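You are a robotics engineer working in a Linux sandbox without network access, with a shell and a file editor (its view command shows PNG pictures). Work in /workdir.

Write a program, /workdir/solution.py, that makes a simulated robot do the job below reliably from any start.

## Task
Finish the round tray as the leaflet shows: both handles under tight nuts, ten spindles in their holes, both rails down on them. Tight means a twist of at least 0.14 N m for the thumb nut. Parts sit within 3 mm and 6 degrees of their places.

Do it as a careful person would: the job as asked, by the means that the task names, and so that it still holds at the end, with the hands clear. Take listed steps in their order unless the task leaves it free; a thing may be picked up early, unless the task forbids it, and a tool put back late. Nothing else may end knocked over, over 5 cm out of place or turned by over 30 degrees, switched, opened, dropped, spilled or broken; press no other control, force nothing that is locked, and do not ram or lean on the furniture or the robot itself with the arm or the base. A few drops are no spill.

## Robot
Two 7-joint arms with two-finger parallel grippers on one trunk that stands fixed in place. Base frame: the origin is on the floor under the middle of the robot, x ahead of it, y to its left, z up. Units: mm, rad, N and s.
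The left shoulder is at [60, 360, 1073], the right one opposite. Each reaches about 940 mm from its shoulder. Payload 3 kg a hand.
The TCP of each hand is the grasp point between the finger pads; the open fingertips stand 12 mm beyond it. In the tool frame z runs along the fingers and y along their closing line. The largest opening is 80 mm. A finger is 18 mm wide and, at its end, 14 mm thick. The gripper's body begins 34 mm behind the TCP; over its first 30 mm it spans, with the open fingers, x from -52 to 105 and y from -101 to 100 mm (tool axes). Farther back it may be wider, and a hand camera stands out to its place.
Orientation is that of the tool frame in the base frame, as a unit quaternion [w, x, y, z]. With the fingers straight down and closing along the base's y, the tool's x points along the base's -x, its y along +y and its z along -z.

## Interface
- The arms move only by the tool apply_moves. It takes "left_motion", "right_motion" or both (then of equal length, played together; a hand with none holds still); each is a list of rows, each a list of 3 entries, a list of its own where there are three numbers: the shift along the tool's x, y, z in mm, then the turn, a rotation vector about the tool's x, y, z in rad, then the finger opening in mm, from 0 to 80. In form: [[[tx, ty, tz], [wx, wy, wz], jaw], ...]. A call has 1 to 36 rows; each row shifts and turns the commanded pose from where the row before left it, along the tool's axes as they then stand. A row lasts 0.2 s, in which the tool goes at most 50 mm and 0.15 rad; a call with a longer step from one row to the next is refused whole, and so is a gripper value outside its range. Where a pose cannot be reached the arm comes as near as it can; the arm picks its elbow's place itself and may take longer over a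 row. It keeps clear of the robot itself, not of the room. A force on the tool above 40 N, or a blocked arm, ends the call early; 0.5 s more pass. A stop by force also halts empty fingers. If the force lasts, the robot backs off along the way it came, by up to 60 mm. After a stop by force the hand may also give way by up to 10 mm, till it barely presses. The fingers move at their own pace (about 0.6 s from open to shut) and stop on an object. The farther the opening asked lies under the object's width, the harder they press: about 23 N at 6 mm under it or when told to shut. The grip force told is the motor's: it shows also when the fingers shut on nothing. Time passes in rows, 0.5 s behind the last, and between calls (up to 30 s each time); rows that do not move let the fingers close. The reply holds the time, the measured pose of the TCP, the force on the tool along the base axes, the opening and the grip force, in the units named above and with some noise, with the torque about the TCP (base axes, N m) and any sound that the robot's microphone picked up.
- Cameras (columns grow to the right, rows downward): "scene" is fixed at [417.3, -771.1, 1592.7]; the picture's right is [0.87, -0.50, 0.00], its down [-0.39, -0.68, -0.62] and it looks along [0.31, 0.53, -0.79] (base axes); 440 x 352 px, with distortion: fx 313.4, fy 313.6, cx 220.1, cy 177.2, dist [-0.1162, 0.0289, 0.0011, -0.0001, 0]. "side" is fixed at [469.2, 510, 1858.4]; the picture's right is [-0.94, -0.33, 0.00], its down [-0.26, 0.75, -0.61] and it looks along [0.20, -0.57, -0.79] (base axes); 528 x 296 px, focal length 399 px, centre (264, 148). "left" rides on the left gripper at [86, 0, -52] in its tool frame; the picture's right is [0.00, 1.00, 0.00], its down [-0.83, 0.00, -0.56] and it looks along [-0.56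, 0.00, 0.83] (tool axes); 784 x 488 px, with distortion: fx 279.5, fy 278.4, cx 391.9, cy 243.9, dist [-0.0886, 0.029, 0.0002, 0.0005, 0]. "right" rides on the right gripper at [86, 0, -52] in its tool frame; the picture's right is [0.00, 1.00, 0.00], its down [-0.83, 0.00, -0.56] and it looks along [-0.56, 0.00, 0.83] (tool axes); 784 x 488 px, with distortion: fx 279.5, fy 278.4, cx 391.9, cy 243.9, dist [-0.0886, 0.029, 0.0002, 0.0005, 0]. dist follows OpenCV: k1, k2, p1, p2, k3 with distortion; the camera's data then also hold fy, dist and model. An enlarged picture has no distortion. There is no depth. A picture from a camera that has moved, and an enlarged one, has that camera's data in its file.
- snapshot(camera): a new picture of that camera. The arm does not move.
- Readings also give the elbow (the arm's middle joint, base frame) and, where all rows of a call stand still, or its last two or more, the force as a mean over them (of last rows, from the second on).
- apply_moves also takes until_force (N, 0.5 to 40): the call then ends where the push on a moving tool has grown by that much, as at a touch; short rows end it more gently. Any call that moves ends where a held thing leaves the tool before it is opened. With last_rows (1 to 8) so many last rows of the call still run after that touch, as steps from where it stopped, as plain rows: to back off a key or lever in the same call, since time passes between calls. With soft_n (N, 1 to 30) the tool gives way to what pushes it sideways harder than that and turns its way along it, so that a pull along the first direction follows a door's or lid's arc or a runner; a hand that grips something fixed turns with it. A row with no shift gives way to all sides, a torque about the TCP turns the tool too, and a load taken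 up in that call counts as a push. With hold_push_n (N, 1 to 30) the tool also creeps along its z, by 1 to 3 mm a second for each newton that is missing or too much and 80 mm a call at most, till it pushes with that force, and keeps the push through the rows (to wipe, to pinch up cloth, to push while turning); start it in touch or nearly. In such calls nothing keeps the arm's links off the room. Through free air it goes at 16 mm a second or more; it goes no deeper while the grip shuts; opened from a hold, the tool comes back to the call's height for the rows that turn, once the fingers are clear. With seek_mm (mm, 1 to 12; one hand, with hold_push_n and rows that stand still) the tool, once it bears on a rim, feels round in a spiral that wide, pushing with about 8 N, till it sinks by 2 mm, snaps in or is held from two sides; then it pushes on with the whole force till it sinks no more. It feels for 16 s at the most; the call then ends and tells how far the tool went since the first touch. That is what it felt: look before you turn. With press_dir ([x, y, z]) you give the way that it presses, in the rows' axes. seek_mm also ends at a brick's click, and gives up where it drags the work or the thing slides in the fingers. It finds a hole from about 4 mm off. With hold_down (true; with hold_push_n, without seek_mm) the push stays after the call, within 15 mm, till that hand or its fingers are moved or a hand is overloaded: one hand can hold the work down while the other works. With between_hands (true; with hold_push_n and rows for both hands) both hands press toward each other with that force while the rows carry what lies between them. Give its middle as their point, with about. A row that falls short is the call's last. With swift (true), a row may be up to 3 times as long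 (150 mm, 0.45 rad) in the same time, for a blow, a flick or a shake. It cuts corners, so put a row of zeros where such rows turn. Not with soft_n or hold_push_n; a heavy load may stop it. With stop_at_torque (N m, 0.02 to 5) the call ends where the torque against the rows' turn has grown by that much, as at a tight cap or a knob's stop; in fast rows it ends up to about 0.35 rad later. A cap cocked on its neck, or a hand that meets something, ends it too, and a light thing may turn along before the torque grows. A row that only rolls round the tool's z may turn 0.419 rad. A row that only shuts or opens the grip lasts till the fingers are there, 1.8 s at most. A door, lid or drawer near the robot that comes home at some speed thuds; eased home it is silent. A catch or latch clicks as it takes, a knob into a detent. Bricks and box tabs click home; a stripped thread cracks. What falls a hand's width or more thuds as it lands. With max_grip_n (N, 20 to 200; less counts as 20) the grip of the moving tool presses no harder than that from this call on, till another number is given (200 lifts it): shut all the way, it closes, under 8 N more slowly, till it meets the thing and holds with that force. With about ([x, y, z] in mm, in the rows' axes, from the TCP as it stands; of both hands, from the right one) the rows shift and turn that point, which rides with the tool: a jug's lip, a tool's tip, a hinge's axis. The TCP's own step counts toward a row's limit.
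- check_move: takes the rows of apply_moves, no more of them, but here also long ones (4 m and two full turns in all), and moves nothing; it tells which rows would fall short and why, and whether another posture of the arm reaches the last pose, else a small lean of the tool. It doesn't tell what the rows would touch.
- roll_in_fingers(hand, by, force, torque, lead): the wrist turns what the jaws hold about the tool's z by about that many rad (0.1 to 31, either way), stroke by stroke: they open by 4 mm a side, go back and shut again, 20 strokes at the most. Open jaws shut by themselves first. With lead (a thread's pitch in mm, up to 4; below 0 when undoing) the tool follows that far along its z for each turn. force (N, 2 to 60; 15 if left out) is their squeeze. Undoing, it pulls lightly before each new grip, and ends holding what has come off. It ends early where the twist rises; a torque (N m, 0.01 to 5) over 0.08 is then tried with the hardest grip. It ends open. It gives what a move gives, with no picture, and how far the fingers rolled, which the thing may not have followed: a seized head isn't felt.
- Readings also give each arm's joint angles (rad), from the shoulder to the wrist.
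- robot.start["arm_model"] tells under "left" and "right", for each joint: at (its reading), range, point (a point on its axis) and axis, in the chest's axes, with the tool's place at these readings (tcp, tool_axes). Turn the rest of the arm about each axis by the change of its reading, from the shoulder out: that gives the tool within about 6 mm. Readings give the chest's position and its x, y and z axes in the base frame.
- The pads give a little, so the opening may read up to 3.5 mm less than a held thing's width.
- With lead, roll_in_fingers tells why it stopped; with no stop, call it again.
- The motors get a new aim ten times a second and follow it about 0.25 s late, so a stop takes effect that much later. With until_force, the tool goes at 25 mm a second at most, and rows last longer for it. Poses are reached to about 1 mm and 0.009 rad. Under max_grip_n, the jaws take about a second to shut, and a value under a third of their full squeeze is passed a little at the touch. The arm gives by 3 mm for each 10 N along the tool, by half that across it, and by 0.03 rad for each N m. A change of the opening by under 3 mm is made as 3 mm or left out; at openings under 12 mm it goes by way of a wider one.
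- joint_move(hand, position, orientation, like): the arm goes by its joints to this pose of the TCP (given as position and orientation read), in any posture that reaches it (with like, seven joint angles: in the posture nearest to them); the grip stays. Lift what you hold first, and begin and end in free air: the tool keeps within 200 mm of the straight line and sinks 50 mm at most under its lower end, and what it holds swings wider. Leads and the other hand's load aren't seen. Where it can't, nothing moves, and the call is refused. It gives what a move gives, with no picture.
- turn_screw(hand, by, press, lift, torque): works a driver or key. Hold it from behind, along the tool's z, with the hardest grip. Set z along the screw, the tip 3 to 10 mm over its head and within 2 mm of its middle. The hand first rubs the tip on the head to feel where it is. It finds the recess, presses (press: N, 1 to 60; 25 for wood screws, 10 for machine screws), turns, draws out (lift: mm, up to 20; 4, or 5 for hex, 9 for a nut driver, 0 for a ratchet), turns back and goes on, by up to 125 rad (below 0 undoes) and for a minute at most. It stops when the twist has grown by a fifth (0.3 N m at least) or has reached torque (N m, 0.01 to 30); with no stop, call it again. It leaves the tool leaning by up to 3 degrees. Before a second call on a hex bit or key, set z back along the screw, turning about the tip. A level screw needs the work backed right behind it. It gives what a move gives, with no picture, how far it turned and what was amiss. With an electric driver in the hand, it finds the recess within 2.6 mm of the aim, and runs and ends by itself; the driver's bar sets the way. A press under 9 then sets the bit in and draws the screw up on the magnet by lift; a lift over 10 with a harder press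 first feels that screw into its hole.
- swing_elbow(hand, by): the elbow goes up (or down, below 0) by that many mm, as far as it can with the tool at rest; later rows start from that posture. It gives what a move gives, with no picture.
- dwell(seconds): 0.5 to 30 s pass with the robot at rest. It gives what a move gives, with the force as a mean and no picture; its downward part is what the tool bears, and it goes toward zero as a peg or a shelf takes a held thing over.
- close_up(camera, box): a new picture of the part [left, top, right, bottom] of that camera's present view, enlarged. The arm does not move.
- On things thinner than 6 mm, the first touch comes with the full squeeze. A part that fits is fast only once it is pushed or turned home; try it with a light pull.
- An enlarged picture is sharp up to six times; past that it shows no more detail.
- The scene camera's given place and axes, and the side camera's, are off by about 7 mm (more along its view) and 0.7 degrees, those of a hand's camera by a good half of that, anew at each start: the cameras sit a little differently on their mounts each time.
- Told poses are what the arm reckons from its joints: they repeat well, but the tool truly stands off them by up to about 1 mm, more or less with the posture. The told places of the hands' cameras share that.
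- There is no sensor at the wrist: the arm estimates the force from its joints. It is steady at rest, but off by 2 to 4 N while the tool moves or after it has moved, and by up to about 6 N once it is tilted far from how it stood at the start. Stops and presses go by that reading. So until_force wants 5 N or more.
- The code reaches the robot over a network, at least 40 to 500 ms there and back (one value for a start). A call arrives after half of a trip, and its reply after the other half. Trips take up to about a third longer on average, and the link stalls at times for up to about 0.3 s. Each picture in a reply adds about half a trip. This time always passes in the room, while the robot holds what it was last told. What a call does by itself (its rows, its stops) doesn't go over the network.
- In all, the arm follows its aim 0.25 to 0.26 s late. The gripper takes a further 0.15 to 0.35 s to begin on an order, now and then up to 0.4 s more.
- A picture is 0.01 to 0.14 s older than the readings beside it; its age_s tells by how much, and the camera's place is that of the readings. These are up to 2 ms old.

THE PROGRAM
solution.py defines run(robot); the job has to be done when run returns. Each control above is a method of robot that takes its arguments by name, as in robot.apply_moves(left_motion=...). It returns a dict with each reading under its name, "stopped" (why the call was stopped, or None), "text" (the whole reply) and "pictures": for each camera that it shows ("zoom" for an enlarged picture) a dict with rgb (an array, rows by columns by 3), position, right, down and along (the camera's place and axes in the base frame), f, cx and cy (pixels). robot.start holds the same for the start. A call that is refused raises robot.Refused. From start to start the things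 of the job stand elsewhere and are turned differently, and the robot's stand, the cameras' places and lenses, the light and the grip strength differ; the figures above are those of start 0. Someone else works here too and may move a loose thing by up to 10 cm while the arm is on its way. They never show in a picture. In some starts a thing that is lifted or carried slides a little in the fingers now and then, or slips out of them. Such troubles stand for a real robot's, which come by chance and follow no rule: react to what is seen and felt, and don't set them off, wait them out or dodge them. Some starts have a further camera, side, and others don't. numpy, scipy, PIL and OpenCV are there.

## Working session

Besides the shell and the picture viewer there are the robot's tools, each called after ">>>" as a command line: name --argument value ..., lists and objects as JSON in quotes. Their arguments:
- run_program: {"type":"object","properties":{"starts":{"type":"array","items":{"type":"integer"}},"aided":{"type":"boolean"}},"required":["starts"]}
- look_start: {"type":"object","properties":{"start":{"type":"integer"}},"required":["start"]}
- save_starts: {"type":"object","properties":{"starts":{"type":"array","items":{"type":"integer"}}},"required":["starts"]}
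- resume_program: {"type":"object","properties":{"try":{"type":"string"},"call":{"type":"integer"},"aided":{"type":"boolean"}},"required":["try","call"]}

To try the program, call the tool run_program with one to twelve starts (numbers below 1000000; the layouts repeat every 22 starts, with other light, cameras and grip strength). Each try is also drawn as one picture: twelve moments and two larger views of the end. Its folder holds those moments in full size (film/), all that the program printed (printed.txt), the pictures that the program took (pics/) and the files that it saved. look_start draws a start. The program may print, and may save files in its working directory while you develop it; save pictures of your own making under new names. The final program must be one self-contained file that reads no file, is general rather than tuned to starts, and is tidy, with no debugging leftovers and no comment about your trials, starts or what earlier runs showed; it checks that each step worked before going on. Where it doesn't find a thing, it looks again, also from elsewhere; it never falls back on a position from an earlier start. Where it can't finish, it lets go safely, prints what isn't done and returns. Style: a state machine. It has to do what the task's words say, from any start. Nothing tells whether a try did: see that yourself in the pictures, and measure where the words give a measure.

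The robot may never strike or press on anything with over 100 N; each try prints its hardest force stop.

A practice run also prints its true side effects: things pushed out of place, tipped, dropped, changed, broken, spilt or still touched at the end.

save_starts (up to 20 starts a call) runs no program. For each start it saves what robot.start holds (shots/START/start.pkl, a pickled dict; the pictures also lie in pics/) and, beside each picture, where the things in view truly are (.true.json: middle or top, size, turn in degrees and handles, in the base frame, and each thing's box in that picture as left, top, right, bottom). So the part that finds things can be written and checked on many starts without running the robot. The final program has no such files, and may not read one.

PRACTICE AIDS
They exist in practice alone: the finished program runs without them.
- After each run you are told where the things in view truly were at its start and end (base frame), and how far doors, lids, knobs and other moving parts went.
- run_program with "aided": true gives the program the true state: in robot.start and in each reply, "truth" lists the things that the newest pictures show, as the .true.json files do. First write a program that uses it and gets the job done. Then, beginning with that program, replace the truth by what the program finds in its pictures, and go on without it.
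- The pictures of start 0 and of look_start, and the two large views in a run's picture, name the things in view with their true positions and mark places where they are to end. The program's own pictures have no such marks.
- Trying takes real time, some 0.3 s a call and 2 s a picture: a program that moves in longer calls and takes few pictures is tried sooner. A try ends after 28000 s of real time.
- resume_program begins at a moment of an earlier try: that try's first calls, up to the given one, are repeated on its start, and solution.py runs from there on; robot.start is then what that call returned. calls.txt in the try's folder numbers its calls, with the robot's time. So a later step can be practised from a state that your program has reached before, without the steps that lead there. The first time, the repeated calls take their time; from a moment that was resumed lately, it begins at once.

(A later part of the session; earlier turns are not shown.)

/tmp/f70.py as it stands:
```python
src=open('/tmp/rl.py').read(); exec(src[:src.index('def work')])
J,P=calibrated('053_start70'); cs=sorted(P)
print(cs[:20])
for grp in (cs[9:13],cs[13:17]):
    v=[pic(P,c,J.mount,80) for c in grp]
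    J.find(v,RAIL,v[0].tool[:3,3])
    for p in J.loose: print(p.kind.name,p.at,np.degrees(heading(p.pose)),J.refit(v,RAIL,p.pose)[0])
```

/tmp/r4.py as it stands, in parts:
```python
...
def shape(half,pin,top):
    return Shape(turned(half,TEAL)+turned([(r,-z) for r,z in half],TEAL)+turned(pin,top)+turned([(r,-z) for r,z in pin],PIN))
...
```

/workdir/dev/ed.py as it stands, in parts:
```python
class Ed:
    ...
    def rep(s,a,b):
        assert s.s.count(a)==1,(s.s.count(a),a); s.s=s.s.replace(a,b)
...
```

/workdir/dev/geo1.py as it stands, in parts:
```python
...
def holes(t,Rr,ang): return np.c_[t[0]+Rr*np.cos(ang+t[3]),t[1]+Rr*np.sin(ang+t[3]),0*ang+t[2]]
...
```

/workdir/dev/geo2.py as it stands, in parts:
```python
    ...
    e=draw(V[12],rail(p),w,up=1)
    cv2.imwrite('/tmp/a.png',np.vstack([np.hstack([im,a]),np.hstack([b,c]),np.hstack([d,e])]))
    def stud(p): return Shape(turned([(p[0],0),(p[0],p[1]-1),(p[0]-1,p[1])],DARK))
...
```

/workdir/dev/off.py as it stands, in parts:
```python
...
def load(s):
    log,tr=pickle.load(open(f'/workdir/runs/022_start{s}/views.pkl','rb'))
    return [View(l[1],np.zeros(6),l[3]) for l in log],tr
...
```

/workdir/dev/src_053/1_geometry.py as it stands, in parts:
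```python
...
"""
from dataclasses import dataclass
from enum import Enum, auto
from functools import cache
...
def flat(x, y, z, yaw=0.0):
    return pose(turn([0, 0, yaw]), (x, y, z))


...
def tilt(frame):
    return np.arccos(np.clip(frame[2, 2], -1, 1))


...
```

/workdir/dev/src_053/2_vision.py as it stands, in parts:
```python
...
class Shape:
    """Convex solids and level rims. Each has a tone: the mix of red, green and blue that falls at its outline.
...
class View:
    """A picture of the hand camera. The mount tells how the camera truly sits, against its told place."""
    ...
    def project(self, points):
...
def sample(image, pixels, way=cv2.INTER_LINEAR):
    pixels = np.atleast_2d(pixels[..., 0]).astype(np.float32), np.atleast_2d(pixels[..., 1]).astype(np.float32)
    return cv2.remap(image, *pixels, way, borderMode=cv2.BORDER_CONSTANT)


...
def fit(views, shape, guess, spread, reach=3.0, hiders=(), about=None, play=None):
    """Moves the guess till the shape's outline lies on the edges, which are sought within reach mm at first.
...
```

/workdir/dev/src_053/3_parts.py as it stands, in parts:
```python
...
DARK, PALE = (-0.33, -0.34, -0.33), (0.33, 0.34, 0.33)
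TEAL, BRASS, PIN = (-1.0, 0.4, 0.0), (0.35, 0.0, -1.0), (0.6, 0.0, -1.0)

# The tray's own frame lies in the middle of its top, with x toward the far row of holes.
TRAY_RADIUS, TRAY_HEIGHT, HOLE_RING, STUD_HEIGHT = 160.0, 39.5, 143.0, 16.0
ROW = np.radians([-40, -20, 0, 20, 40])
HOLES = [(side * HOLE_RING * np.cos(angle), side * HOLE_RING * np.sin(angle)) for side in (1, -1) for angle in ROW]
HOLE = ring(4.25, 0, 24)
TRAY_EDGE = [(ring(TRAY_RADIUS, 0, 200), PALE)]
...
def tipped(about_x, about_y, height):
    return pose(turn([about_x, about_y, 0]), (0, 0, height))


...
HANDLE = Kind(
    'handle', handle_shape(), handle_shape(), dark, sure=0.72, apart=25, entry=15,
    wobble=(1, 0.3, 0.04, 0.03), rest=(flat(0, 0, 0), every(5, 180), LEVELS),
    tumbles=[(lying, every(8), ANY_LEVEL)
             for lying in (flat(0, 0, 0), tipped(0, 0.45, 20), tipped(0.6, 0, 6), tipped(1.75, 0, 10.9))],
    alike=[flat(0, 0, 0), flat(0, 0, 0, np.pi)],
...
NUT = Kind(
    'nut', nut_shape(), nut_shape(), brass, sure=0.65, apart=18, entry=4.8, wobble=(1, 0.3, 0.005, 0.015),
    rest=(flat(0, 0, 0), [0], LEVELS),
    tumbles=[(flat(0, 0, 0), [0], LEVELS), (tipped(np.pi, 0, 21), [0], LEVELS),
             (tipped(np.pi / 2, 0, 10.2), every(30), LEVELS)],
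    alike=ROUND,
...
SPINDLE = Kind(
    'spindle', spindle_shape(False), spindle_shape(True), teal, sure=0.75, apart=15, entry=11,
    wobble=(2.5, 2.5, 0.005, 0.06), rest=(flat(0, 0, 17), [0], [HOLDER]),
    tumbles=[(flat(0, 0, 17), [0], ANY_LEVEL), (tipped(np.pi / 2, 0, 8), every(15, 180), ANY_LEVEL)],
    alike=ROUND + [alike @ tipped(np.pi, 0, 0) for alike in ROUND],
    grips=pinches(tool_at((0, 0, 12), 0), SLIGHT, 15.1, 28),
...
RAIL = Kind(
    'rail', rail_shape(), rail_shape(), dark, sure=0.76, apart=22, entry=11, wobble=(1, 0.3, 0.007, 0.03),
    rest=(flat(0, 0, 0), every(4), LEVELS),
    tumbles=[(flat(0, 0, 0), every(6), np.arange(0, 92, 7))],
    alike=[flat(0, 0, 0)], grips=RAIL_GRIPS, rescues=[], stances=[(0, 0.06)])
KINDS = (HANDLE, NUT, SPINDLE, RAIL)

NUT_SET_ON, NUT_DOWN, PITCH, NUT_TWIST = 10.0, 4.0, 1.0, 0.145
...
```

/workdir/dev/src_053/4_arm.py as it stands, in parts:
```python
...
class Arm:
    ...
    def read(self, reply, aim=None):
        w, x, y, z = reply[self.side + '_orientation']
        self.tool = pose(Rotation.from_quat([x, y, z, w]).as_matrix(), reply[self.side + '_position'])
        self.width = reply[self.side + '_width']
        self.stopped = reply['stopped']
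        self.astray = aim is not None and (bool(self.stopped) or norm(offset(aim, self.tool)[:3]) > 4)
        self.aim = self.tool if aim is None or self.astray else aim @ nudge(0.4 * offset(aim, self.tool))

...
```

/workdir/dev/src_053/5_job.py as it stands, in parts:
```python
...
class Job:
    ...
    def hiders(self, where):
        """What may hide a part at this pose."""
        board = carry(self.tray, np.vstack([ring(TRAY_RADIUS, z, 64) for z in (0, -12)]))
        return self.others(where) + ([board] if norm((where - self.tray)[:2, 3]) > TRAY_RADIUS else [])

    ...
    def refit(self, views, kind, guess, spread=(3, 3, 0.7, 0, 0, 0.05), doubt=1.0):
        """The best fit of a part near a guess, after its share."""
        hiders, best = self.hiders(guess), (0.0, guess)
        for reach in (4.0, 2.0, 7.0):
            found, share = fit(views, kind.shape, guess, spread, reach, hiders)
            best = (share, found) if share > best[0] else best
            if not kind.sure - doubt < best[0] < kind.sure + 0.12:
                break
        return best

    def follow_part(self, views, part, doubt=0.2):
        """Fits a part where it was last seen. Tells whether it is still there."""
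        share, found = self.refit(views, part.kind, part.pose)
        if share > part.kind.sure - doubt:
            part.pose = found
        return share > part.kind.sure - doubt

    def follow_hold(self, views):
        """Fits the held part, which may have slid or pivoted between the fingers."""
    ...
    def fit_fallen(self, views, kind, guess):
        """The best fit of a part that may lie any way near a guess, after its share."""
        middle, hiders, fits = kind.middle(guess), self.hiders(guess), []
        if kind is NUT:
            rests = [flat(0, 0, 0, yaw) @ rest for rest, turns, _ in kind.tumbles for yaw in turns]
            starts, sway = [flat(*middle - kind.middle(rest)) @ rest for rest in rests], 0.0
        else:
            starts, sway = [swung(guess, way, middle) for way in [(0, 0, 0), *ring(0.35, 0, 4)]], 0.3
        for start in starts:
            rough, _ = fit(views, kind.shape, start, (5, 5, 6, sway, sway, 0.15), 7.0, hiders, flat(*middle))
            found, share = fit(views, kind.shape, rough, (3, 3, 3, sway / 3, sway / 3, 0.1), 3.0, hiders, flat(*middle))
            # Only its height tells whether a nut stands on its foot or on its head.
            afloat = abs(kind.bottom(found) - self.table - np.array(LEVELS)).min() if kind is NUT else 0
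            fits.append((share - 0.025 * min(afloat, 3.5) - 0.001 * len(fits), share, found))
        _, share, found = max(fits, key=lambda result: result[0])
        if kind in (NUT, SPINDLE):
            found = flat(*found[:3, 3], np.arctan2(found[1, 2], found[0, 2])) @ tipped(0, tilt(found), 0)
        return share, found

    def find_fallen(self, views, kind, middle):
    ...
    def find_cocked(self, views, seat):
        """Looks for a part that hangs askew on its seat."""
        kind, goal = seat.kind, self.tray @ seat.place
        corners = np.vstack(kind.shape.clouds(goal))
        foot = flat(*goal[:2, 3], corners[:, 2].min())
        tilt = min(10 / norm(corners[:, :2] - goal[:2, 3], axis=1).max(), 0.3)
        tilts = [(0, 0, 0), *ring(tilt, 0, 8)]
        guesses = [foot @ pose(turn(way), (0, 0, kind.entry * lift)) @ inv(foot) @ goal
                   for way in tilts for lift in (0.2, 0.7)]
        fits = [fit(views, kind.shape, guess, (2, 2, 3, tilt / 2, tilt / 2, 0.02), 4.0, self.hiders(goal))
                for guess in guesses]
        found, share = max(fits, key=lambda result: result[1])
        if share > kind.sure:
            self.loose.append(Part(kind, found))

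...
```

```bash
cd /workdir/dev; cat ed.py; python3 - <<'E'
exec(open('/workdir/dev/ed.py').read())
with Ed('src/3_parts.py') as e:
    e.rep('''KINDS = (HANDLE, NUT, SPINDLE, RAIL)
''','''RAIL_SLIDES = [flat(-HOLE_RING, 0, 0, angle) @ flat(HOLE_RING, 0, 0) for angle in ROW if angle]
KINDS = (HANDLE, NUT, SPINDLE, RAIL)
''')
    e.rep('''TEAL, BRASS, PIN = (-1.0, 0.4, 0.0), (0.35, 0.0, -1.0), (0.6, 0.0, -1.0)
''','''TEAL, BRASS, PIN = (-1.0, 0.4, 0.0), (0.35, 0.0, -1.0), (0.6, 0.0, -1.0)

# The pads of the fully opened fingers, in the tool's axes.
PAD = np.array([(8.4, 49.7, 9.8), (6.4, 39.7, 11.2), (-4.6, 40, 11.5), (-8.1, 39.7, 9.7), (-8.1, 39.6, -5.9),
                (-8.1, 48, -6.1), (8.9, 49.4, -4.9)])
PADS = Shape([(PAD * (1, side, 1), DARK) for side in (1, -1)])
''')
with Ed('src/5_job.py') as e:
    e.rep('''            if not kind.sure - doubt < best[0] < kind.sure + 0.12:
                break
        return best
''','''            if not kind.sure - doubt < best[0] < kind.sure + 0.12:
                break
        return self.best_slide(views, kind, *best, hiders)

    def best_slide(self, views, kind, share, found, hiders):
        """A rail's fit may also be out by some holes. With views from all sides, this sets it right."""
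        best = share + 0.04, share, found
        for slide in RAIL_SLIDES if kind is RAIL and len(views) > 2 and 0.55 < share < 0.92 else ():
            other, fits = fit(views, kind.shape, found @ slide, (2, 2, 1, 0.02, 0.02, 0.03), 4.0, hiders)
            best = (fits, fits, other) if fits > best[0] else best
        return best[1:]
''')
    e.rep('''            found = flat(*found[:3, 3], np.arctan2(found[1, 2], found[0, 2])) @ tipped(0, tilt(found), 0)
        return share, found
''','''            found = flat(*found[:3, 3], np.arctan2(found[1, 2], found[0, 2])) @ tipped(0, tilt(found), 0)
        return self.best_slide(views, kind, share, found, hiders)
''')
    e.rep('''        found, share = max(fits, key=lambda result: result[1])
        if share > kind.sure:
''','''        share, found = self.best_slide(views, kind, *max(fits, key=lambda result: result[1])[::-1], self.hiders(goal))
        if share > kind.sure:
''')
E
time python3 /tmp/f70.py
```

```text
class Ed:
    def __init__(s,name): s.p='/workdir/dev/'+name; s.s=open(s.p).read()
    def rep(s,a,b):
        assert s.s.count(a)==1,(s.s.count(a),a); s.s=s.s.replace(a,b)
    def between(s,a,b,new):
        i=s.s.index(a); j=s.s.index(b,i+1) if b else len(s.s); s.s=s.s[:i]+new+s.s[j:]
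    def __enter__(s): return s
    def __exit__(s,t,*a):
        if t is None: open(s.p,'w').write(s.s)
[3, 5, 7, 9, 11, 13, 15, 17, 19, 21, 23, 25, 27, 29, 31, 33, 35, 37, 39, 46]
rail [ 764.51 -479.36  729.35] 90.05271236299231 0.9535333978702807
rail [ 764.53 -531.37  729.26] 90.0735564240136 0.9711538461538461
real	0m13.816s
user	0m13.627s
sys	0m0.128s
```

```bash
cd /workdir/dev; python3 - <<'E'
exec(open('/workdir/dev/ed.py').read())
with Ed('src/1_geometry.py') as e:
    e.rep('from dataclasses import dataclass\n','from copy import copy\nfrom dataclasses import dataclass\n')
E
ls /workdir/runs | sed 's/_.*//' | uniq -c | tr '\n' ' '; echo; ls -lt /tmp/x*.py /workdir/dev/*.py /workdir/dev/*.md /workdir/*.md 2>/dev/null | head -50; for f in /tmp/x[1-9].py /tmp/x10.py; do echo "### $f"; head -c 1500 $f; done 2>/dev/null
```

```text
      1 003       1 004       1 005       1 006       1 007       1 008       1 009       1 010       1 011       1 012       1 013       1 014       1 015       1 016       1 017       1 018       1 019       1 020       1 021      12 022       1 023       2 024       2 025       1 026       1 027       1 028       6 029       1 030       1 031       1 032       2 033       8 034       6 035       4 036       8 037      10 038       8 039       8 040       4 041      10 042       8 043       1 044       8 045       1 046       1 047       8 048       1 049       8 050      12 051       1 052      12 053       3 054 
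-rw-r--r-- 1 agent agent 1609 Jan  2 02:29 /tmp/x14.py
-rw-r--r-- 1 agent agent 1190 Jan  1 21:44 /tmp/x13.py
-rw-r--r-- 1 agent agent  209 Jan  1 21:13 /tmp/x12.py
-rw-r--r-- 1 agent agent 1546 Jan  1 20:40 /tmp/x11.py
-rw-r--r-- 1 agent agent  489 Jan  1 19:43 /tmp/x10.py
-rw-r--r-- 1 agent agent 5578 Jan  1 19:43 /workdir/dev/debug.py
-rw-r--r-- 1 agent agent 3205 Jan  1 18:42 /tmp/x9.py
-rw-r--r-- 1 agent agent 3007 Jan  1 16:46 /tmp/x8.py
-rw-r--r-- 1 agent agent 2544 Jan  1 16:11 /tmp/x7.py
-rw-r--r-- 1 agent agent 1330 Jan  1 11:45 /workdir/dev/lint.py
-rw-r--r-- 1 agent agent 2392 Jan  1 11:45 /tmp/x6.py
-rw-r--r-- 1 agent agent 1930 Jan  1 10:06 /workdir/dev/off.py
-rw-r--r-- 1 agent agent  908 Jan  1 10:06 /workdir/dev/drops.py
-rw-r--r-- 1 agent agent 3915 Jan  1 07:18 /tmp/x5.py
-rw-r--r-- 1 agent agent 4666 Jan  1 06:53 /tmp/x4.py
-rw-r--r-- 1 agent agent 2080 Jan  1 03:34 /tmp/x3.py
-rw-r--r-- 1 agent agent 1553 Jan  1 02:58 /tmp/x2.py
-rw-r--r-- 1 agent agent  457 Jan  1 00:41 /tmp/x1.py
-rw-r--r-- 1 agent agent  392 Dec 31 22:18 /workdir/dev/ed.py
-rw-r--r-- 1 agent agent  562 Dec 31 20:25 /workdir/dev/build.py
-rw-r--r-- 1 agent agent 1730 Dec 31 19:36 /workdir/dev/p3.py
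-rw-r--r-- 1 agent agent 2785 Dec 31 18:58 /workdir/dev/p2.py
-rw-r--r-- 1 agent agent 4500 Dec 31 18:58 /workdir/dev/exp.py
-rw-r--r-- 1 agent agent  878 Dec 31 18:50 /workdir/dev/p1.py
-rw-r--r-- 1 agent agent  486 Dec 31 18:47 /workdir/dev/ovs.py
-rw-r--r-- 1 agent agent 1901 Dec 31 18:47 /workdir/dev/shapes.py
-rw-r--r-- 1 agent agent 4431 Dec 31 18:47 /workdir/dev/geo2.py
-rw-r--r-- 1 agent agent 9932 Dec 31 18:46 /workdir/dev/vis.py
-rw-r--r-- 1 agent agent 2797 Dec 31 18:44 /workdir/dev/geo1.py
-rw-r--r-- 1 agent agent  685 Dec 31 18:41 /workdir/dev/sheet.py
-rw-r--r-- 1 agent agent 3656 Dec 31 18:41 /workdir/dev/base.py
-rw-r--r-- 1 agent agent  749 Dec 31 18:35 /workdir/dev/cam.py
### /tmp/x1.py
def run(robot):
    r = Spy(robot); arm = Arm(r, 'right'); arm.jaw = 0
    def pic(n):
        p = r.close_up(camera='right', box=[272,230,512,380])['pictures']['zoom']; cv2.imwrite(f'x{n}.png', np.asarray(p['rgb'])[:, :, ::-1])
    pic(0)
    arm.set_jaw(28); pic(1)
    arm.move(raised(arm.aim, 8), step=4); pic(2)
    arm.move(raised(arm.aim, 12), step=5); pic(3)
    arm.move(raised(arm.aim, 25), step=15, rest=3); pic(4)
    r.dwell(seconds=3); pic(5)
### /tmp/x2.py
TOTAL = [0]; rng = np.random.default_rng(int(abs(time.time()*1000)) % 100000); _out = open('cyc.txt', 'w')
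def HOOK(job, state):
    if state is State.CHOOSE and not job.seats[0].done:
        for s in job.seats[:12]: s.done = True
    if state is State.CHECK:
        arm = job.arm; r = job.robot; base = arm.tool.copy(); last = {}
        rd = arm.read
        def read(reply, aim=None): last['t'] = reply['text']; last['f'] = np.array(reply['right_ft_force']); rd(reply, aim)
        arm.read = read; ok = True
        for n in range(40):
            if TOTAL[0] >= 110: return None
            TOTAL[0] += 1
            arm.move(base, rest=1, jaw=28); arm.set_jaw(0); g = arm.tool.copy()
            if not job.holding(): print('LOST', n, file=_out, flush=True); ok = False; arm.set_jaw(28); break
            want = np.r_[rng.uniform(-.7, .7), rng.uniform(-.5, .5), -rng.uniform(-.6, 2.2)]
            arm.move(g @ nudge([0, 0, -3, 0, 0, 0]), g @ nudge([*want, 0, 0, 0]), step=1.2, rest=3); h = arm.tool.copy(); f = last['f']
            arm.set_jaw(28); thud = 'thud' in last['t']
            print(n, *offset(g, h)[:3].round(2), *offset(base, h)[:2].round(2), *(h[:3, :3].T @ (f - last['f'])).round(1), int(thud), file=_out, flush=True)
            if thud: ok = False; break
        del arm.read
        arm.move(raised(arm.aim, 20), step=5)
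        job.seat.filled = ok; job.seat.done = True
        if all(s.done for s in job.seats[12:17]):
            for s in job.seats[12:17]: s.done = s### /tmp/x3.py
TOTAL = [0]; rng = np.random.default_rng(int(abs(time.time()*1000)) % 100000); _out = open('cyc.txt', 'w')
def press(job, way, g):
    arm = job.arm; zs = []
    for _ in range(4):
        before = arm.tool[2, 3]
        if way == 0: ok = arm.move(raised(arm.aim, -1.2), step=0.4, rest=1, until_force=5) and before - arm.tool[2, 3] > 0.4
        else: ok = arm.move(raised(arm.aim, -3.6), step=0.4, until_force=5)
        zs.append(round(arm.tool[2, 3] - g, 1))
        if not ok: break
    return zs, bool(arm.stopped)
_ins = Job.insert
def _insert(self):
    ok = _ins(self)
    if ok: print('first', *press(self, 1, self.seat_pose()[2, 3]), file=_out, flush=True)
    return ok
Job.insert = _insert
def HOOK(job, state):
    if state is State.CHOOSE and not job.seats[0].done:
        for s in job.seats[:12]: s.done = True
    if state is State.CHECK:
        arm = job.arm; r = job.robot; base = arm.tool.copy(); last = {}
        rd = arm.read
        def read(reply, aim=None): last['t'] = reply['text']; last['f'] = np.array(reply['right_ft_force']); rd(reply, aim)
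        arm.read = read
        for n in range(14):
            if TOTAL[0] >= 42: return None
            TOTAL[0] += 1
            arm.move(base, rest=1, jaw=28); arm.set_jaw(0); g = arm.tool.copy()
            if not job.holding(): print('LOST', n, file=_out, flush=True); return None
            want = np.r_[rng.uniform(-.5, .5), rng.uniform(-.4, .4), -rng.uniform(0, 1.6)]
            arm.move(g @ nudge([0, 0, -4, 0, 0,### /tmp/x4.py
_out = open('cyc.txt', 'w'); PH = dict(p=0); DROPS = []
def out(*a): print(*a, file=_out, flush=True)
def probe(job, rng):
    arm = job.arm; res = []
    arm.move(tool_at((650, -270, 950), 1.5), rest=2)
    spots = [(610, -270, 800), (630, -360, 800), (630, -180, 800), (820, -270, 800), (650, 0, 745), (760, -580, 745), (600, -80, 740), (740, -270, 790), (780, -60, 745), (600, -450, 740)]
    for n in range(70):
        at = np.array(spots[rng.integers(len(spots))], float); yaw = bearing(at) + rng.uniform(-2.0, 3.7); m = rng.choice([-1.5, -1.2, -1.0, -0.6, 0.6, 0.9])
        goal = tool_at(at, yaw) @ nudge([0, 0, 0, 0, m, 0]); y2, lean = yaw_and_lean(goal)
        a = np.hstack([arm.aim[:3, 3], *yaw_and_lean(arm.aim)]); b = np.hstack([at + (0, 0, 100), y2, lean]); c = np.hstack([at, y2, lean])
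        rows, aim = [], arm.aim
        for p in [*np.linspace(a, b, 25)[1:], *np.linspace(b, c, 4)[1:]]:
            s = offset(aim, tool_at(p[:3], p[3], p[4:])); rows.append([s[:3].tolist(), s[3:].tolist(), 30.0]); aim = aim @ nudge(s)
        try: r = job.robot._r.check_move(right_motion=rows); r = {k: v for k, v in r.items() if k not in ('pictures', 'truth')}
        except job.robot.Refused as e: r = dict(text='REFUSED ' + str(e))
        res.append((at, yaw, m, goal, r))
    pickle.dump(res, open('probe.pkl', 'wb'))
def cycles(job, rng):
    arm = job.arm; last = {}; rd = arm.read
    def read(reply, aim=None): last['t'] = last.get('t', '') + ('H' if 'heard' in reply['text'] else ### /tmp/x5.py
_out = open('cyc.txt', 'w'); PH = dict(p=0); DROPS = []
def out(*a): print(*a, file=_out, flush=True)
def cycles(job, rng):
    arm = job.arm; last = {}; rd = arm.read
    def read(reply, aim=None): last['t'] = last.get('t', '') + ('H' if 'heard' in reply['text'] else ''); last['f'] = np.array(reply['right_ft_force']); rd(reply, aim)
    arm.read = read; job.seat.filled = False
    def state():
        v = [job.look()]; t0 = job.tray; there = job.follow_tray(v); sh, T = job.refit(v, RAIL, job.tray @ job.seat.place, (1, 1, 2, .04, .04, .01))
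        return there and sh > .7 and norm((T - job.tray @ job.seat.place)[:3, 3]) < 2.2 and norm((t0 - job.tray)[:2, 3]) < 1.5, T
    good, T = state(); out('first', good)
    for n in range(26 if good else 0):
        goal = flat(*T[:3, 3], heading(T)) @ job.twist @ job.grip; last['t'] = ''
        arm.move(goal, step=1, rest=2, jaw=26); arm.set_jaw(0, max_grip_n=20); job.hold = inv(job.grip)
        if not job.holding() or arm.stopped or last['t']: out('REGRIP', arm.stopped, last['t']); break
        gap = rng.choice([0.5, 1.2, 3.0])
        arm.move(raised(goal, 22), step=3, rest=2, max_grip_n=200)
        v = job.look_at_hold()
        if not (job.follow_hold(v, RAIL.held) and job.follow_tray(v, 2.0)): out('UNSEEN', last['t']); break
        z0 = job.seat_pose()[2, 3]
        ok = arm.move(job.seat_pose(14), step=4, rest=2) and arm.move(job.seat_pose(max(2, gap)), step=1.2, until_force=5); z1 = arm.tool[2, 3] - z0
        if ok: arm.mo### /tmp/x6.py
PH = dict(rng=None, todo=None, skip=set())
def truth_line(job):
    out = []
    for t in _n['truth'] or []:
        if t['name'] in ('bow handle', 'curved rail', 'spindle', 'thumb nut') and 'centre' in t:
            c = np.array(t['centre'])
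            if all(norm(c - p.kind.middle(p.pose)) > 5 for p in job.loose + job.seated()): out.append('%s%s%s' % (t['name'].split()[-1][0], c.round(), np.round(t.get('size', 0))))
    return ' '.join(out)
_place = Job.place
def place(self):
    if self.seat.name not in PH['todo']: return _place(self)
    PH['todo'].remove(self.seat.name)
    rng = PH['rng']; arm = self.arm; mv = arm.move; calls = []
    arm.move = lambda *goals, **k: (calls.append(goals), True)[1]
    self.travel(self.seat_pose()); del arm.move
    up, path = calls[0][0], calls[-1]; f = rng.uniform(-0.6, 1.0); jaw = self.plan.grip.jaw + 10
    if f < 0 or len(calls) < 2: mv(raised(arm.aim, max((up - arm.aim)[2, 3], 10) * (1 + min(f, 0) / 0.62)), step=18); at = arm.tool[:3, 3]; arm.set_jaw(jaw)
    else:
        k = max(int(f * 0.8 * len(path)), 1); mv(up, step=18); mv(*path[:k]); mv(*path[k:k + 3], jaw=jaw, rest=1); at = arm.tool[:3, 3]
    say('DROP', self.seat.name, '%.2f' % f, at.round())
    return self.lose(at)
Job.place = place
_review = Job.review
def review(self, views):
    _review(self, views)
    for s in self.seats:
        if s.name in PH['skip']: s.done = True
Job.review = review
_search = Job.search
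def search(self):
    new = _search(self)
    if self.se### /tmp/x7.py
REC = []
def cycles(job):
    arm = job.arm; last = {}; rd = arm.read; rng = np.random.default_rng(int(abs(job.mount[0]) * 1e6) + 7)
    def read(reply, aim=None): last.update(h='heard' in reply['text'], f=np.array(reply['right_ft_force']), t=np.array(reply['right_ft_torque']), want=aim); rd(reply, aim)
    arm.read = read; job.seat.filled = False
    def note(): return dict(tool=arm.tool.copy(), w=arm.width, stop=arm.stopped, **last)
    def state():
        v = [job.look()]; job.seat.filled = True; there = job.follow_tray(v); job.seat.filled = False
        sh, T = job.refit(v, RAIL, job.tray @ job.seat.place, (1, 1, 2, .04, .04, .01))
        return sh > .68 and norm((T - job.tray @ job.seat.place)[:3, 3]) < 2.6, T, sh
    good, T, sh = state(); say('FIRST', good, sh)
    later = [(-1.6, -0.4)] * 30 + [(0.3, 1.1)] * 30
    spans = [(-0.4, 0.3)] * 36 + (later if rng.random() < 0.5 else later[::-1])
    for n, span in enumerate(spans if good else []):
        base = job.tray @ job.seat.place @ job.plan.grip.tool; r = dict(n=n, base=base, tray=job.tray, grip=job.plan.grip.tool); REC.append(r)
        arm.move(base, step=1, rest=2, jaw=26); r['a'] = note()
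        arm.set_jaw(0); r['g'] = note(); g = arm.tool.copy()
        bad = 'regrip' if not job.holding() or arm.stopped or last['h'] or r['a']['h'] or r['a']['stop'] else ''
        if not bad:
            h = r['h'] = rng.uniform(*span); side = nudge([rng.normal(0, .25), rng.normal(0, .35), 0, 0, 0, rng.normal(0, .003)]); o### /tmp/x8.py
REC = []; rng = np.random.default_rng(int(time.time() * 1000) % 1000003)
def tiny(job):
    r = job.robot; out = []; job.travel(job.seat_pose())
    def go(z, n=1, rest=2, **k):
        rep = r.apply_moves(right_motion=[[[0, 0, z], [0, 0, 0], 0.0]] * n + [[[0, 0, 0], [0, 0, 0], 0.0]] * rest, **k); job.arm.read(rep)
        out.append((z, n, rest, k, job.arm.tool.copy(), np.array(rep['right_ft_force']), np.array(rep['right_ft_torque'])))
    for z, n, rest in [(0.1, 1, 2), (0.2, 1, 2), (0.4, 1, 2), (0.1, 3, 2), (0.2, 1, 0)]:
        go(-6, 1, 2); go(1.0, 3, 2)
        for _ in range(12): go(z, n, rest)
    pickle.dump(out, open('tiny.pkl', 'wb'))
def cycles(job):
    arm = job.arm; last = {}; rd = arm.read
    def read(reply, aim=None): last.update(h='heard' in reply['text'], f=np.array(reply['right_ft_force']), t=np.array(reply['right_ft_torque']), want=aim); rd(reply, aim)
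    arm.read = read; job.seat.filled = False
    def note(): return dict(tool=arm.tool.copy(), w=arm.width, stop=arm.stopped, **last)
    def state():
        v = [job.look()]; job.seat.filled = True; there = job.follow_tray(v); job.seat.filled = False
        sh, T = job.refit(v, RAIL, job.tray @ job.seat.place, (1, 1, 2, .04, .04, .01))
        return sh > .68 and norm((T - job.tray @ job.seat.place)[:3, 3]) < 2.6, T, sh
    good, T, sh = state(); say('FIRST', good, sh); rel = arm.tool.copy(); base = job.tray @ job.seat.place @ job.plan.grip.tool; w0 = None
    for n in range(NMAX if good else 0):
      ### /tmp/x9.py
REC = []; rng = np.random.default_rng(int(time.time() * 1000) % 1000003)
def cycles(job):
    arm = job.arm; last = {}; rd = arm.read
    def read(reply, aim=None): last.update(h='heard' in reply['text'], f=np.array(reply['right_ft_force']), t=np.array(reply['right_ft_torque']), want=aim); rd(reply, aim)
    arm.read = read; job.seat.filled = False
    def note(): return dict(tool=arm.tool.copy(), w=arm.width, stop=arm.stopped, call=_n['calls'], **last)
    def state():
        v = [job.look()]; job.seat.filled = True; there = job.follow_tray(v); job.seat.filled = False
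        sh, T = job.refit(v, RAIL, job.tray @ job.seat.place, (1, 1, 2, .04, .04, .01)); o = offset(job.tray @ job.seat.place, T)
        return sh > .68 and norm(o[:3]) < 2.4 and norm(o[3:5]) < 0.04, T, sh
    good, T, sh = state(); say('FIRST', good, sh); rel = arm.tool.copy(); base = job.tray @ job.seat.place @ job.plan.grip.tool; w0 = arm.width; w0 = None
    for n in range(NMAX - len(REC) if good else 0):
        r = dict(n=n, base=base); REC.append(r); goal = base.copy(); goal[:2, 3] = base[:2, 3] + np.clip((rel - base)[:2, 3], -.5, .5)
        for k in range(3):
            arm.move(raised(goal, 0 if k == 0 else 1.5), goal, step=1.5, rest=2, jaw=26)
            if abs(offset(goal, arm.tool)[1]) < 0.35 and abs(offset(goal, arm.tool)[5]) < .006: break
        r['a'] = note(); arm.set_jaw(0); r['g'] = note(); g = arm.tool.copy(); w0 = w0 or arm.width
        bad = 'regrip' if not job.holding() or arm.stopp### /tmp/x10.py
_review = Job.review
def review(self, views):
    _review(self, views)
    for s in self.seats[:12]: s.done = True
    say('REVIEW', [int(s.filled) for s in self.seats[12:]])
Job.review = review
_missing = Job.missing
def missing(self, kind):
    return _missing(self, kind) if kind in (SPINDLE, RAIL) or self.seat is None else 0
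Job.missing = missing
def HOOK(job, state):
    if state is State.INSPECT and all(s.done for s in job.seats) or job.searches > 2: return None
    return state
```

```bash
cd /workdir; ls runs/053_start72 runs/053_start72/film; python3 - <<'E'
import cv2,glob
ims=[cv2.imread(f) for f in ['shots/1/pics/000_scene.png','shots/2/pics/000_scene.png','shots/3/pics/000_scene.png','shots/4/pics/000_scene.png']]
print([None if i is None else i.shape for i in ims])
E
ls shots | tr '\n' ' '; ls shots/1 shots/1/pics
```

```text
runs/053_start72:
calls.txt
film
film.png
pics
printed.txt
solution.py

runs/053_start72/film:
00_0s.png
01_74s.png
02_136s.png
03_272s.png
04_446s.png
05_705s.png
06_1051s.png
07_1298s.png
08_1599s.png
09_2082s.png
10_2594s.png
11_3048s.png
[(352, 440, 3), (352, 440, 3), (352, 440, 3), (352, 440, 3)]
0 1 10 11 12 13 14 15 16 17 18 19 2 20 21 3 4 5 6 67 68 69 7 70 71 73 75 76 8 9 shots/1:
pics
start.pkl

shots/1/pics:
000_left.json
000_left.png
000_left.true.json
000_right.json
000_right.png
000_right.true.json
000_scene.json
000_scene.png
000_scene.true.json
000_side.json
000_side.png
000_side.true.json
```

View /workdir/runs/053_start72/film.png

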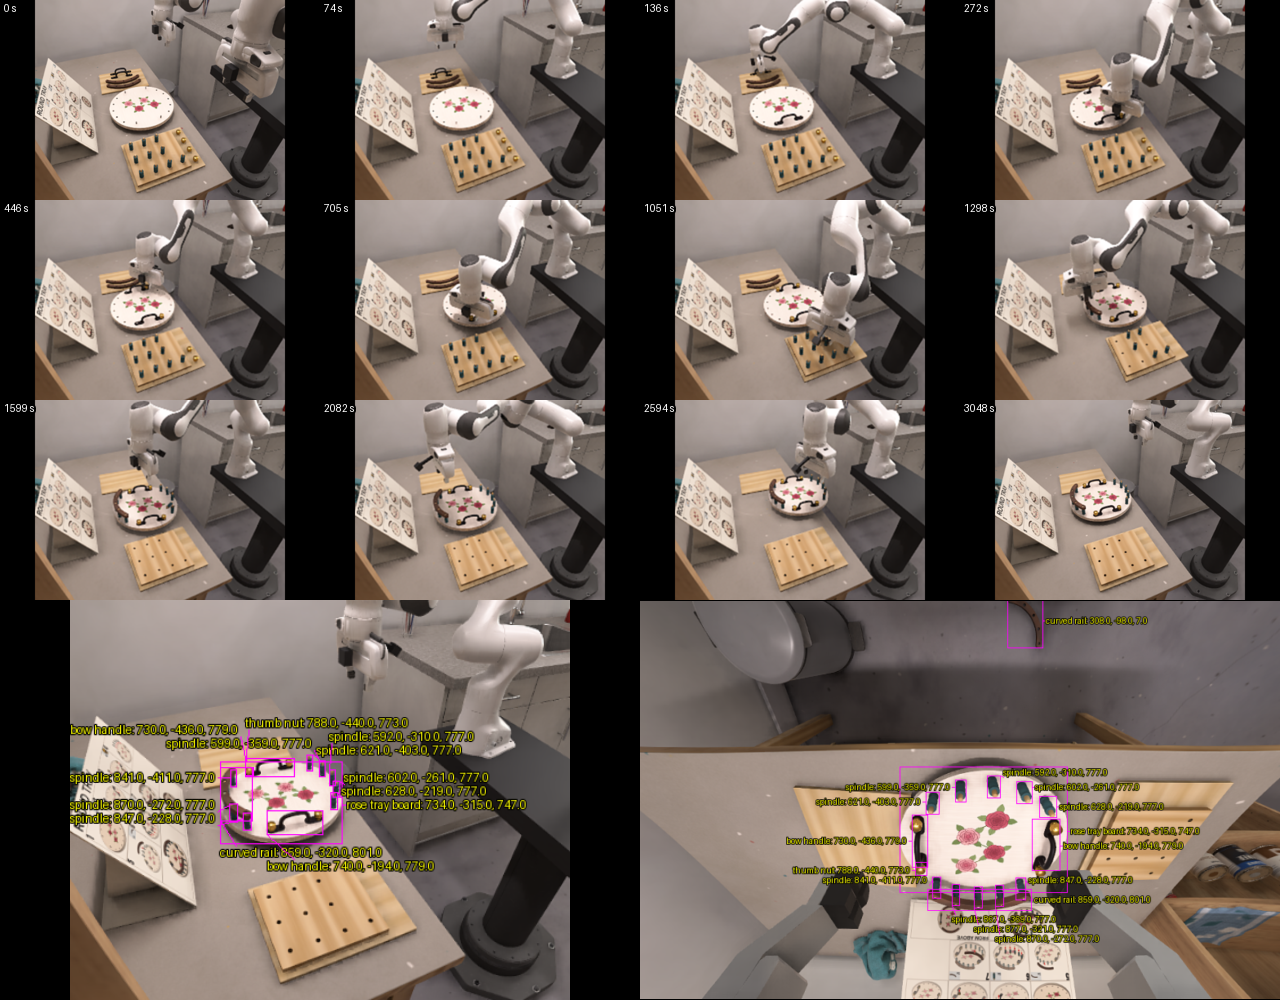

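```bash
cd /workdir; tail -c +1400 /tmp/x7.py; echo; echo '#### x8'; tail -c +1480 /tmp/x8.py; echo '#### x9'; tail -c +1480 /tmp/x9.py; for r in 038 039 040 041 043 044 045; do echo $r $(ls runs/${r}_* -d | wc -l) $(ls $(ls runs/${r}_* -d | head -1) | tr '\n' ' '); done
```

```text
iform(*span); side = nudge([rng.normal(0, .25), rng.normal(0, .35), 0, 0, 0, rng.normal(0, .003)]); o = offset(base, g)
            at = base @ nudge(o * (1, 0, 1, 1, 1, 0)) @ side
            arm.move(raised(at, 2.2), step=1.2, rest=1); r['u'] = note()
            arm.move(raised(at, h), step=0.6, rest=2); r['d'] = note()
            bad = 'held' if not job.holding() or arm.stopped or last['h'] or r['u']['h'] or abs(arm.width - r['g']['w']) > 0.25 else ''
        if not bad:
            if h < -0.4: arm.move(arm.tool, rest=1); r['x'] = note()
            arm.set_jaw(26); r['o'] = note()
            bad = 'open' if last['h'] or arm.stopped else ''
        if not bad and n % 6 == 5:
            good, T, sh = state(); r['T'] = T; bad = '' if good else 'seen'
        r['bad'] = bad; pickle.dump(REC, open('rec.pkl', 'wb'))
        if bad: say('BAD', n, bad); job.look(); break
def HOOK(job, state):
    if state is State.CHOOSE and not job.seats[0].done:
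        for s in job.seats[:12]: s.done = True
    if state is State.CHECK and job.seat.kind is RAIL: cycles(job); return None
    if _n['calls'] > 330: return None
    return state

#### x8
 good else 0):
        r = dict(n=n, base=base); REC.append(r); goal = base.copy(); goal[:2, 3] = base[:2, 3] + np.clip((rel - base)[:2, 3], -.5, .5)
        for k in range(6):
            arm.move(goal, step=1, rest=2, jaw=26)
            if abs(offset(goal, arm.tool)[1]) < 0.25 and abs(offset(goal, arm.tool)[5]) < .005: break
        r['a'] = note(); arm.set_jaw(0); r['g'] = note(); g = arm.tool.copy(); w0 = w0 or arm.width
        bad = 'regrip' if not job.holding() or arm.stopped or last['h'] or r['a']['h'] or r['a']['stop'] else ''
        if not bad:
            h = r['h'] = rng.uniform(*SPAN); at = base @ nudge(offset(base, g) * (1, 0, 1, 1, 1, 0))
            arm.move(raised(at, h), step=0.8, rest=2); r['d'] = note()
            bad = 'held' if not job.holding() or arm.stopped or last['h'] else ''
        if not bad:
            rel = arm.tool.copy(); arm.set_jaw(26); r['o'] = note()
            bad = 'open' if last['h'] or arm.stopped else ''
        if not bad and (n % 8 == 7 or abs((arm.tool - rel)[2, 3]) > .25):
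            good, T, sh = state(); r['T'] = T; bad = '' if good else 'seen'
        r['bad'] = bad; pickle.dump(REC, open('rec.pkl', 'wb'))
        if bad: say('BAD', n, bad); job.look(); break
SPAN, NMAX, TINY = (0.7, 3.0), 80, [True]
def HOOK(job, state):
    if state is State.PLACE and TINY.pop() if TINY else False: tiny(job)
    if state is State.CHECK and job.seat.kind is RAIL: cycles(job); return None
    if state not in (State.PLACE, State.CHECK): return None
    return state
#### x9
olding() or arm.stopped or last['h'] or r['a']['h'] or r['a']['stop'] else ''
        if not bad and abs(arm.width - w0) > 0.25:
            arm.set_jaw(26); good, T, sh = state(); r['T'] = T; r['bad'] = 'odd' if good else 'hung'; pickle.dump(REC, open('rec.pkl', 'wb'))
            if good: continue
            say('BAD', n, 'hung'); break
        if not bad:
            h = r['h'] = rng.uniform(*SPAN); at = base @ nudge(offset(base, g) * (1, 0, 1, 1, 1, 0))
            arm.move(raised(at, h + 1.5), raised(at, h), step=1.0, rest=2); r['d'] = note()
            bad = 'held' if not job.holding() or arm.stopped or last['h'] else ''
        if not bad:
            rel = arm.tool.copy(); arm.set_jaw(26); r['o'] = note()
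            bad = 'open' if last['h'] or arm.stopped else ''
        if not bad and (n % 5 == 4 or abs((arm.tool - rel)[2, 3]) > .25):
            good, T, sh = state(); r['T'] = T; bad = '' if good else 'seen'
        r['bad'] = bad; pickle.dump(REC, open('rec.pkl', 'wb'))
        if bad: say('BAD', n, bad); job.look(); break
    del arm.read; arm.set_jaw(32)
SPAN, NMAX = (0.5, 2.8), 90
_review = Job.review
def review(self, views):
    _review(self, views)
    for s in self.seats[:12]: s.done = True
Job.review = review
_missing = Job.missing
Job.missing = lambda self, kind: _missing(self, kind) if kind in (SPINDLE, RAIL) or self.seat is None else 0
def HOOK(job, state):
    if state is State.CHOOSE and not job.seats[0].done:
        for s in job.seats[:12]: s.done = True
    if state is State.CHECK and job.seat.kind is RAIL:
        cycles(job)
        if len(REC) >= NMAX: return None
    if _n['calls'] > 1100 or state is State.INSPECT or job.searches > 2: return None
    return state
038 10 calls.txt cyc.txt debug.txt film.png printed.txt probe.pkl solution.py states.pkl
039 8 calls.txt cyc.txt debug.txt film.png printed.txt solution.py states.pkl
040 8 calls.txt cyc.txt debug.txt drops.pkl film.png printed.txt solution.py states.pkl
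041 4 calls.txt debug.txt film.png printed.txt solution.py
043 8 calls.txt debug.txt film.png printed.txt rec.pkl solution.py states.pkl
044 1 calls.txt debug.txt film.png printed.txt rec.pkl solution.py states.pkl tiny.pkl
045 8 calls.txt debug.txt film film.png pics printed.txt rec.pkl solution.py states.pkl
```

```bash
cd /workdir; python3 - <<'E'
exec(open('/workdir/dev/off.py').read())
for d in sorted(glob.glob('runs/04[345]_*')):
    try: R=pickle.load(open(d+'/rec.pkl','rb'))
    except Exception as e: print(d,'none'); continue
    bad=[(i,r.get('bad'),round(r.get('h',np.nan),2)) for i,r in enumerate(R) if r.get('bad') and r.get('bad')!='odd']
    print(d[5:],len(R),bad)
E
for d in runs/039_* runs/040_*; do echo $d $(wc -l < $d/cyc.txt) $(tail -1 $d/cyc.txt | cut -c1-120); done
```

```text
043_start29 5 [(4, 'held', -0.3)]
043_start31 6 [(5, 'held', -0.35)]
043_start32 4 [(3, 'open', 0.05)]
043_start33 4 [(3, 'regrip', nan)]
runs/043_start36 none
043_start47 2 [(1, 'held', -0.39)]
043_start48 1 [(0, 'held', -0.16)]
043_start52 8 [(7, 'held', -0.25)]
044_start48 32 [(31, 'seen', 0.88)]
045_start29 3 [(2, 'hung', nan)]
045_start31 2 [(1, 'open', 0.72)]
045_start32 4 [(3, 'hung', nan)]
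045_start33 8 [(6, 'regrip', nan), (7, 'open', 1.68)]
045_start36 3 [(2, 'regrip', nan)]
045_start47 2 [(1, 'hung', nan)]
045_start48 1 [(0, 'held', 1.01)]
045_start52 37 [(9, 'seen', 2.48), (34, 'hung', nan), (36, 'hung', nan)]
runs/039_start29 0
runs/039_start30 0
runs/039_start31 0
runs/039_start32 0
runs/039_start33 0
runs/039_start34 0
runs/039_start37 0
runs/039_start42 0
runs/040_start29 1 first False
runs/040_start30 1 first False
runs/040_start31 1 first False
runs/040_start32 1 first False
runs/040_start33 1 first False
runs/040_start34 1 first False
runs/040_start37 1 first False
runs/040_start42 1 first False
```

```bash
cd /workdir; cat > /tmp/lf.py <<'E'
exec(open('/workdir/dev/off.py').read())
tiles=[]
for s in range(22):
    st=pickle.load(open(f'/workdir/shots/{s}/start.pkl','rb')); P=st['pictures']
    tr=[t for t in json.load(open(f'/workdir/shots/{s}/pics/000_scene.true.json')) if 'tray' in t.get('name','')] if isinstance(json.load(open(f'/workdir/shots/{s}/pics/000_scene.true.json')),list) else None
    if tr is None:
        j=json.load(open(f'/workdir/shots/{s}/pics/000_scene.true.json')); tr=[t for k in j if isinstance(j[k],list) for t in j[k] if isinstance(t,dict) and 'tray' in t.get('name','')]
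    c=np.array(tr[0]['centre'])
    v=View(P['scene'],np.zeros(6),80)
    g=np.stack(np.meshgrid(c[0]+np.arange(330,90,-1.5),c[1]+np.arange(200,-200,-2.),indexing='ij'),-1); pts=np.dstack([g,np.full(g.shape[:2],720.)])
    im=sample(v.rgb,v.project(pts))[:,:,::-1].astype(np.uint8).copy()
    for d in (160,200,240): y=int((330-d)/1.5); im[y,::4]=(0,0,255)
    cv2.putText(im,f'{s} x{c[0]:.0f}',(2,12),0,.45,(0,255,0),1); tiles.append(im)
tiles+= [tiles[0]*0]*2
cv2.imwrite('/tmp/a.png',np.vstack([np.hstack(tiles[i:i+6]) for i in range(0,24,6)]))
E
python3 /tmp/lf.py
```

```text
(no output)
```

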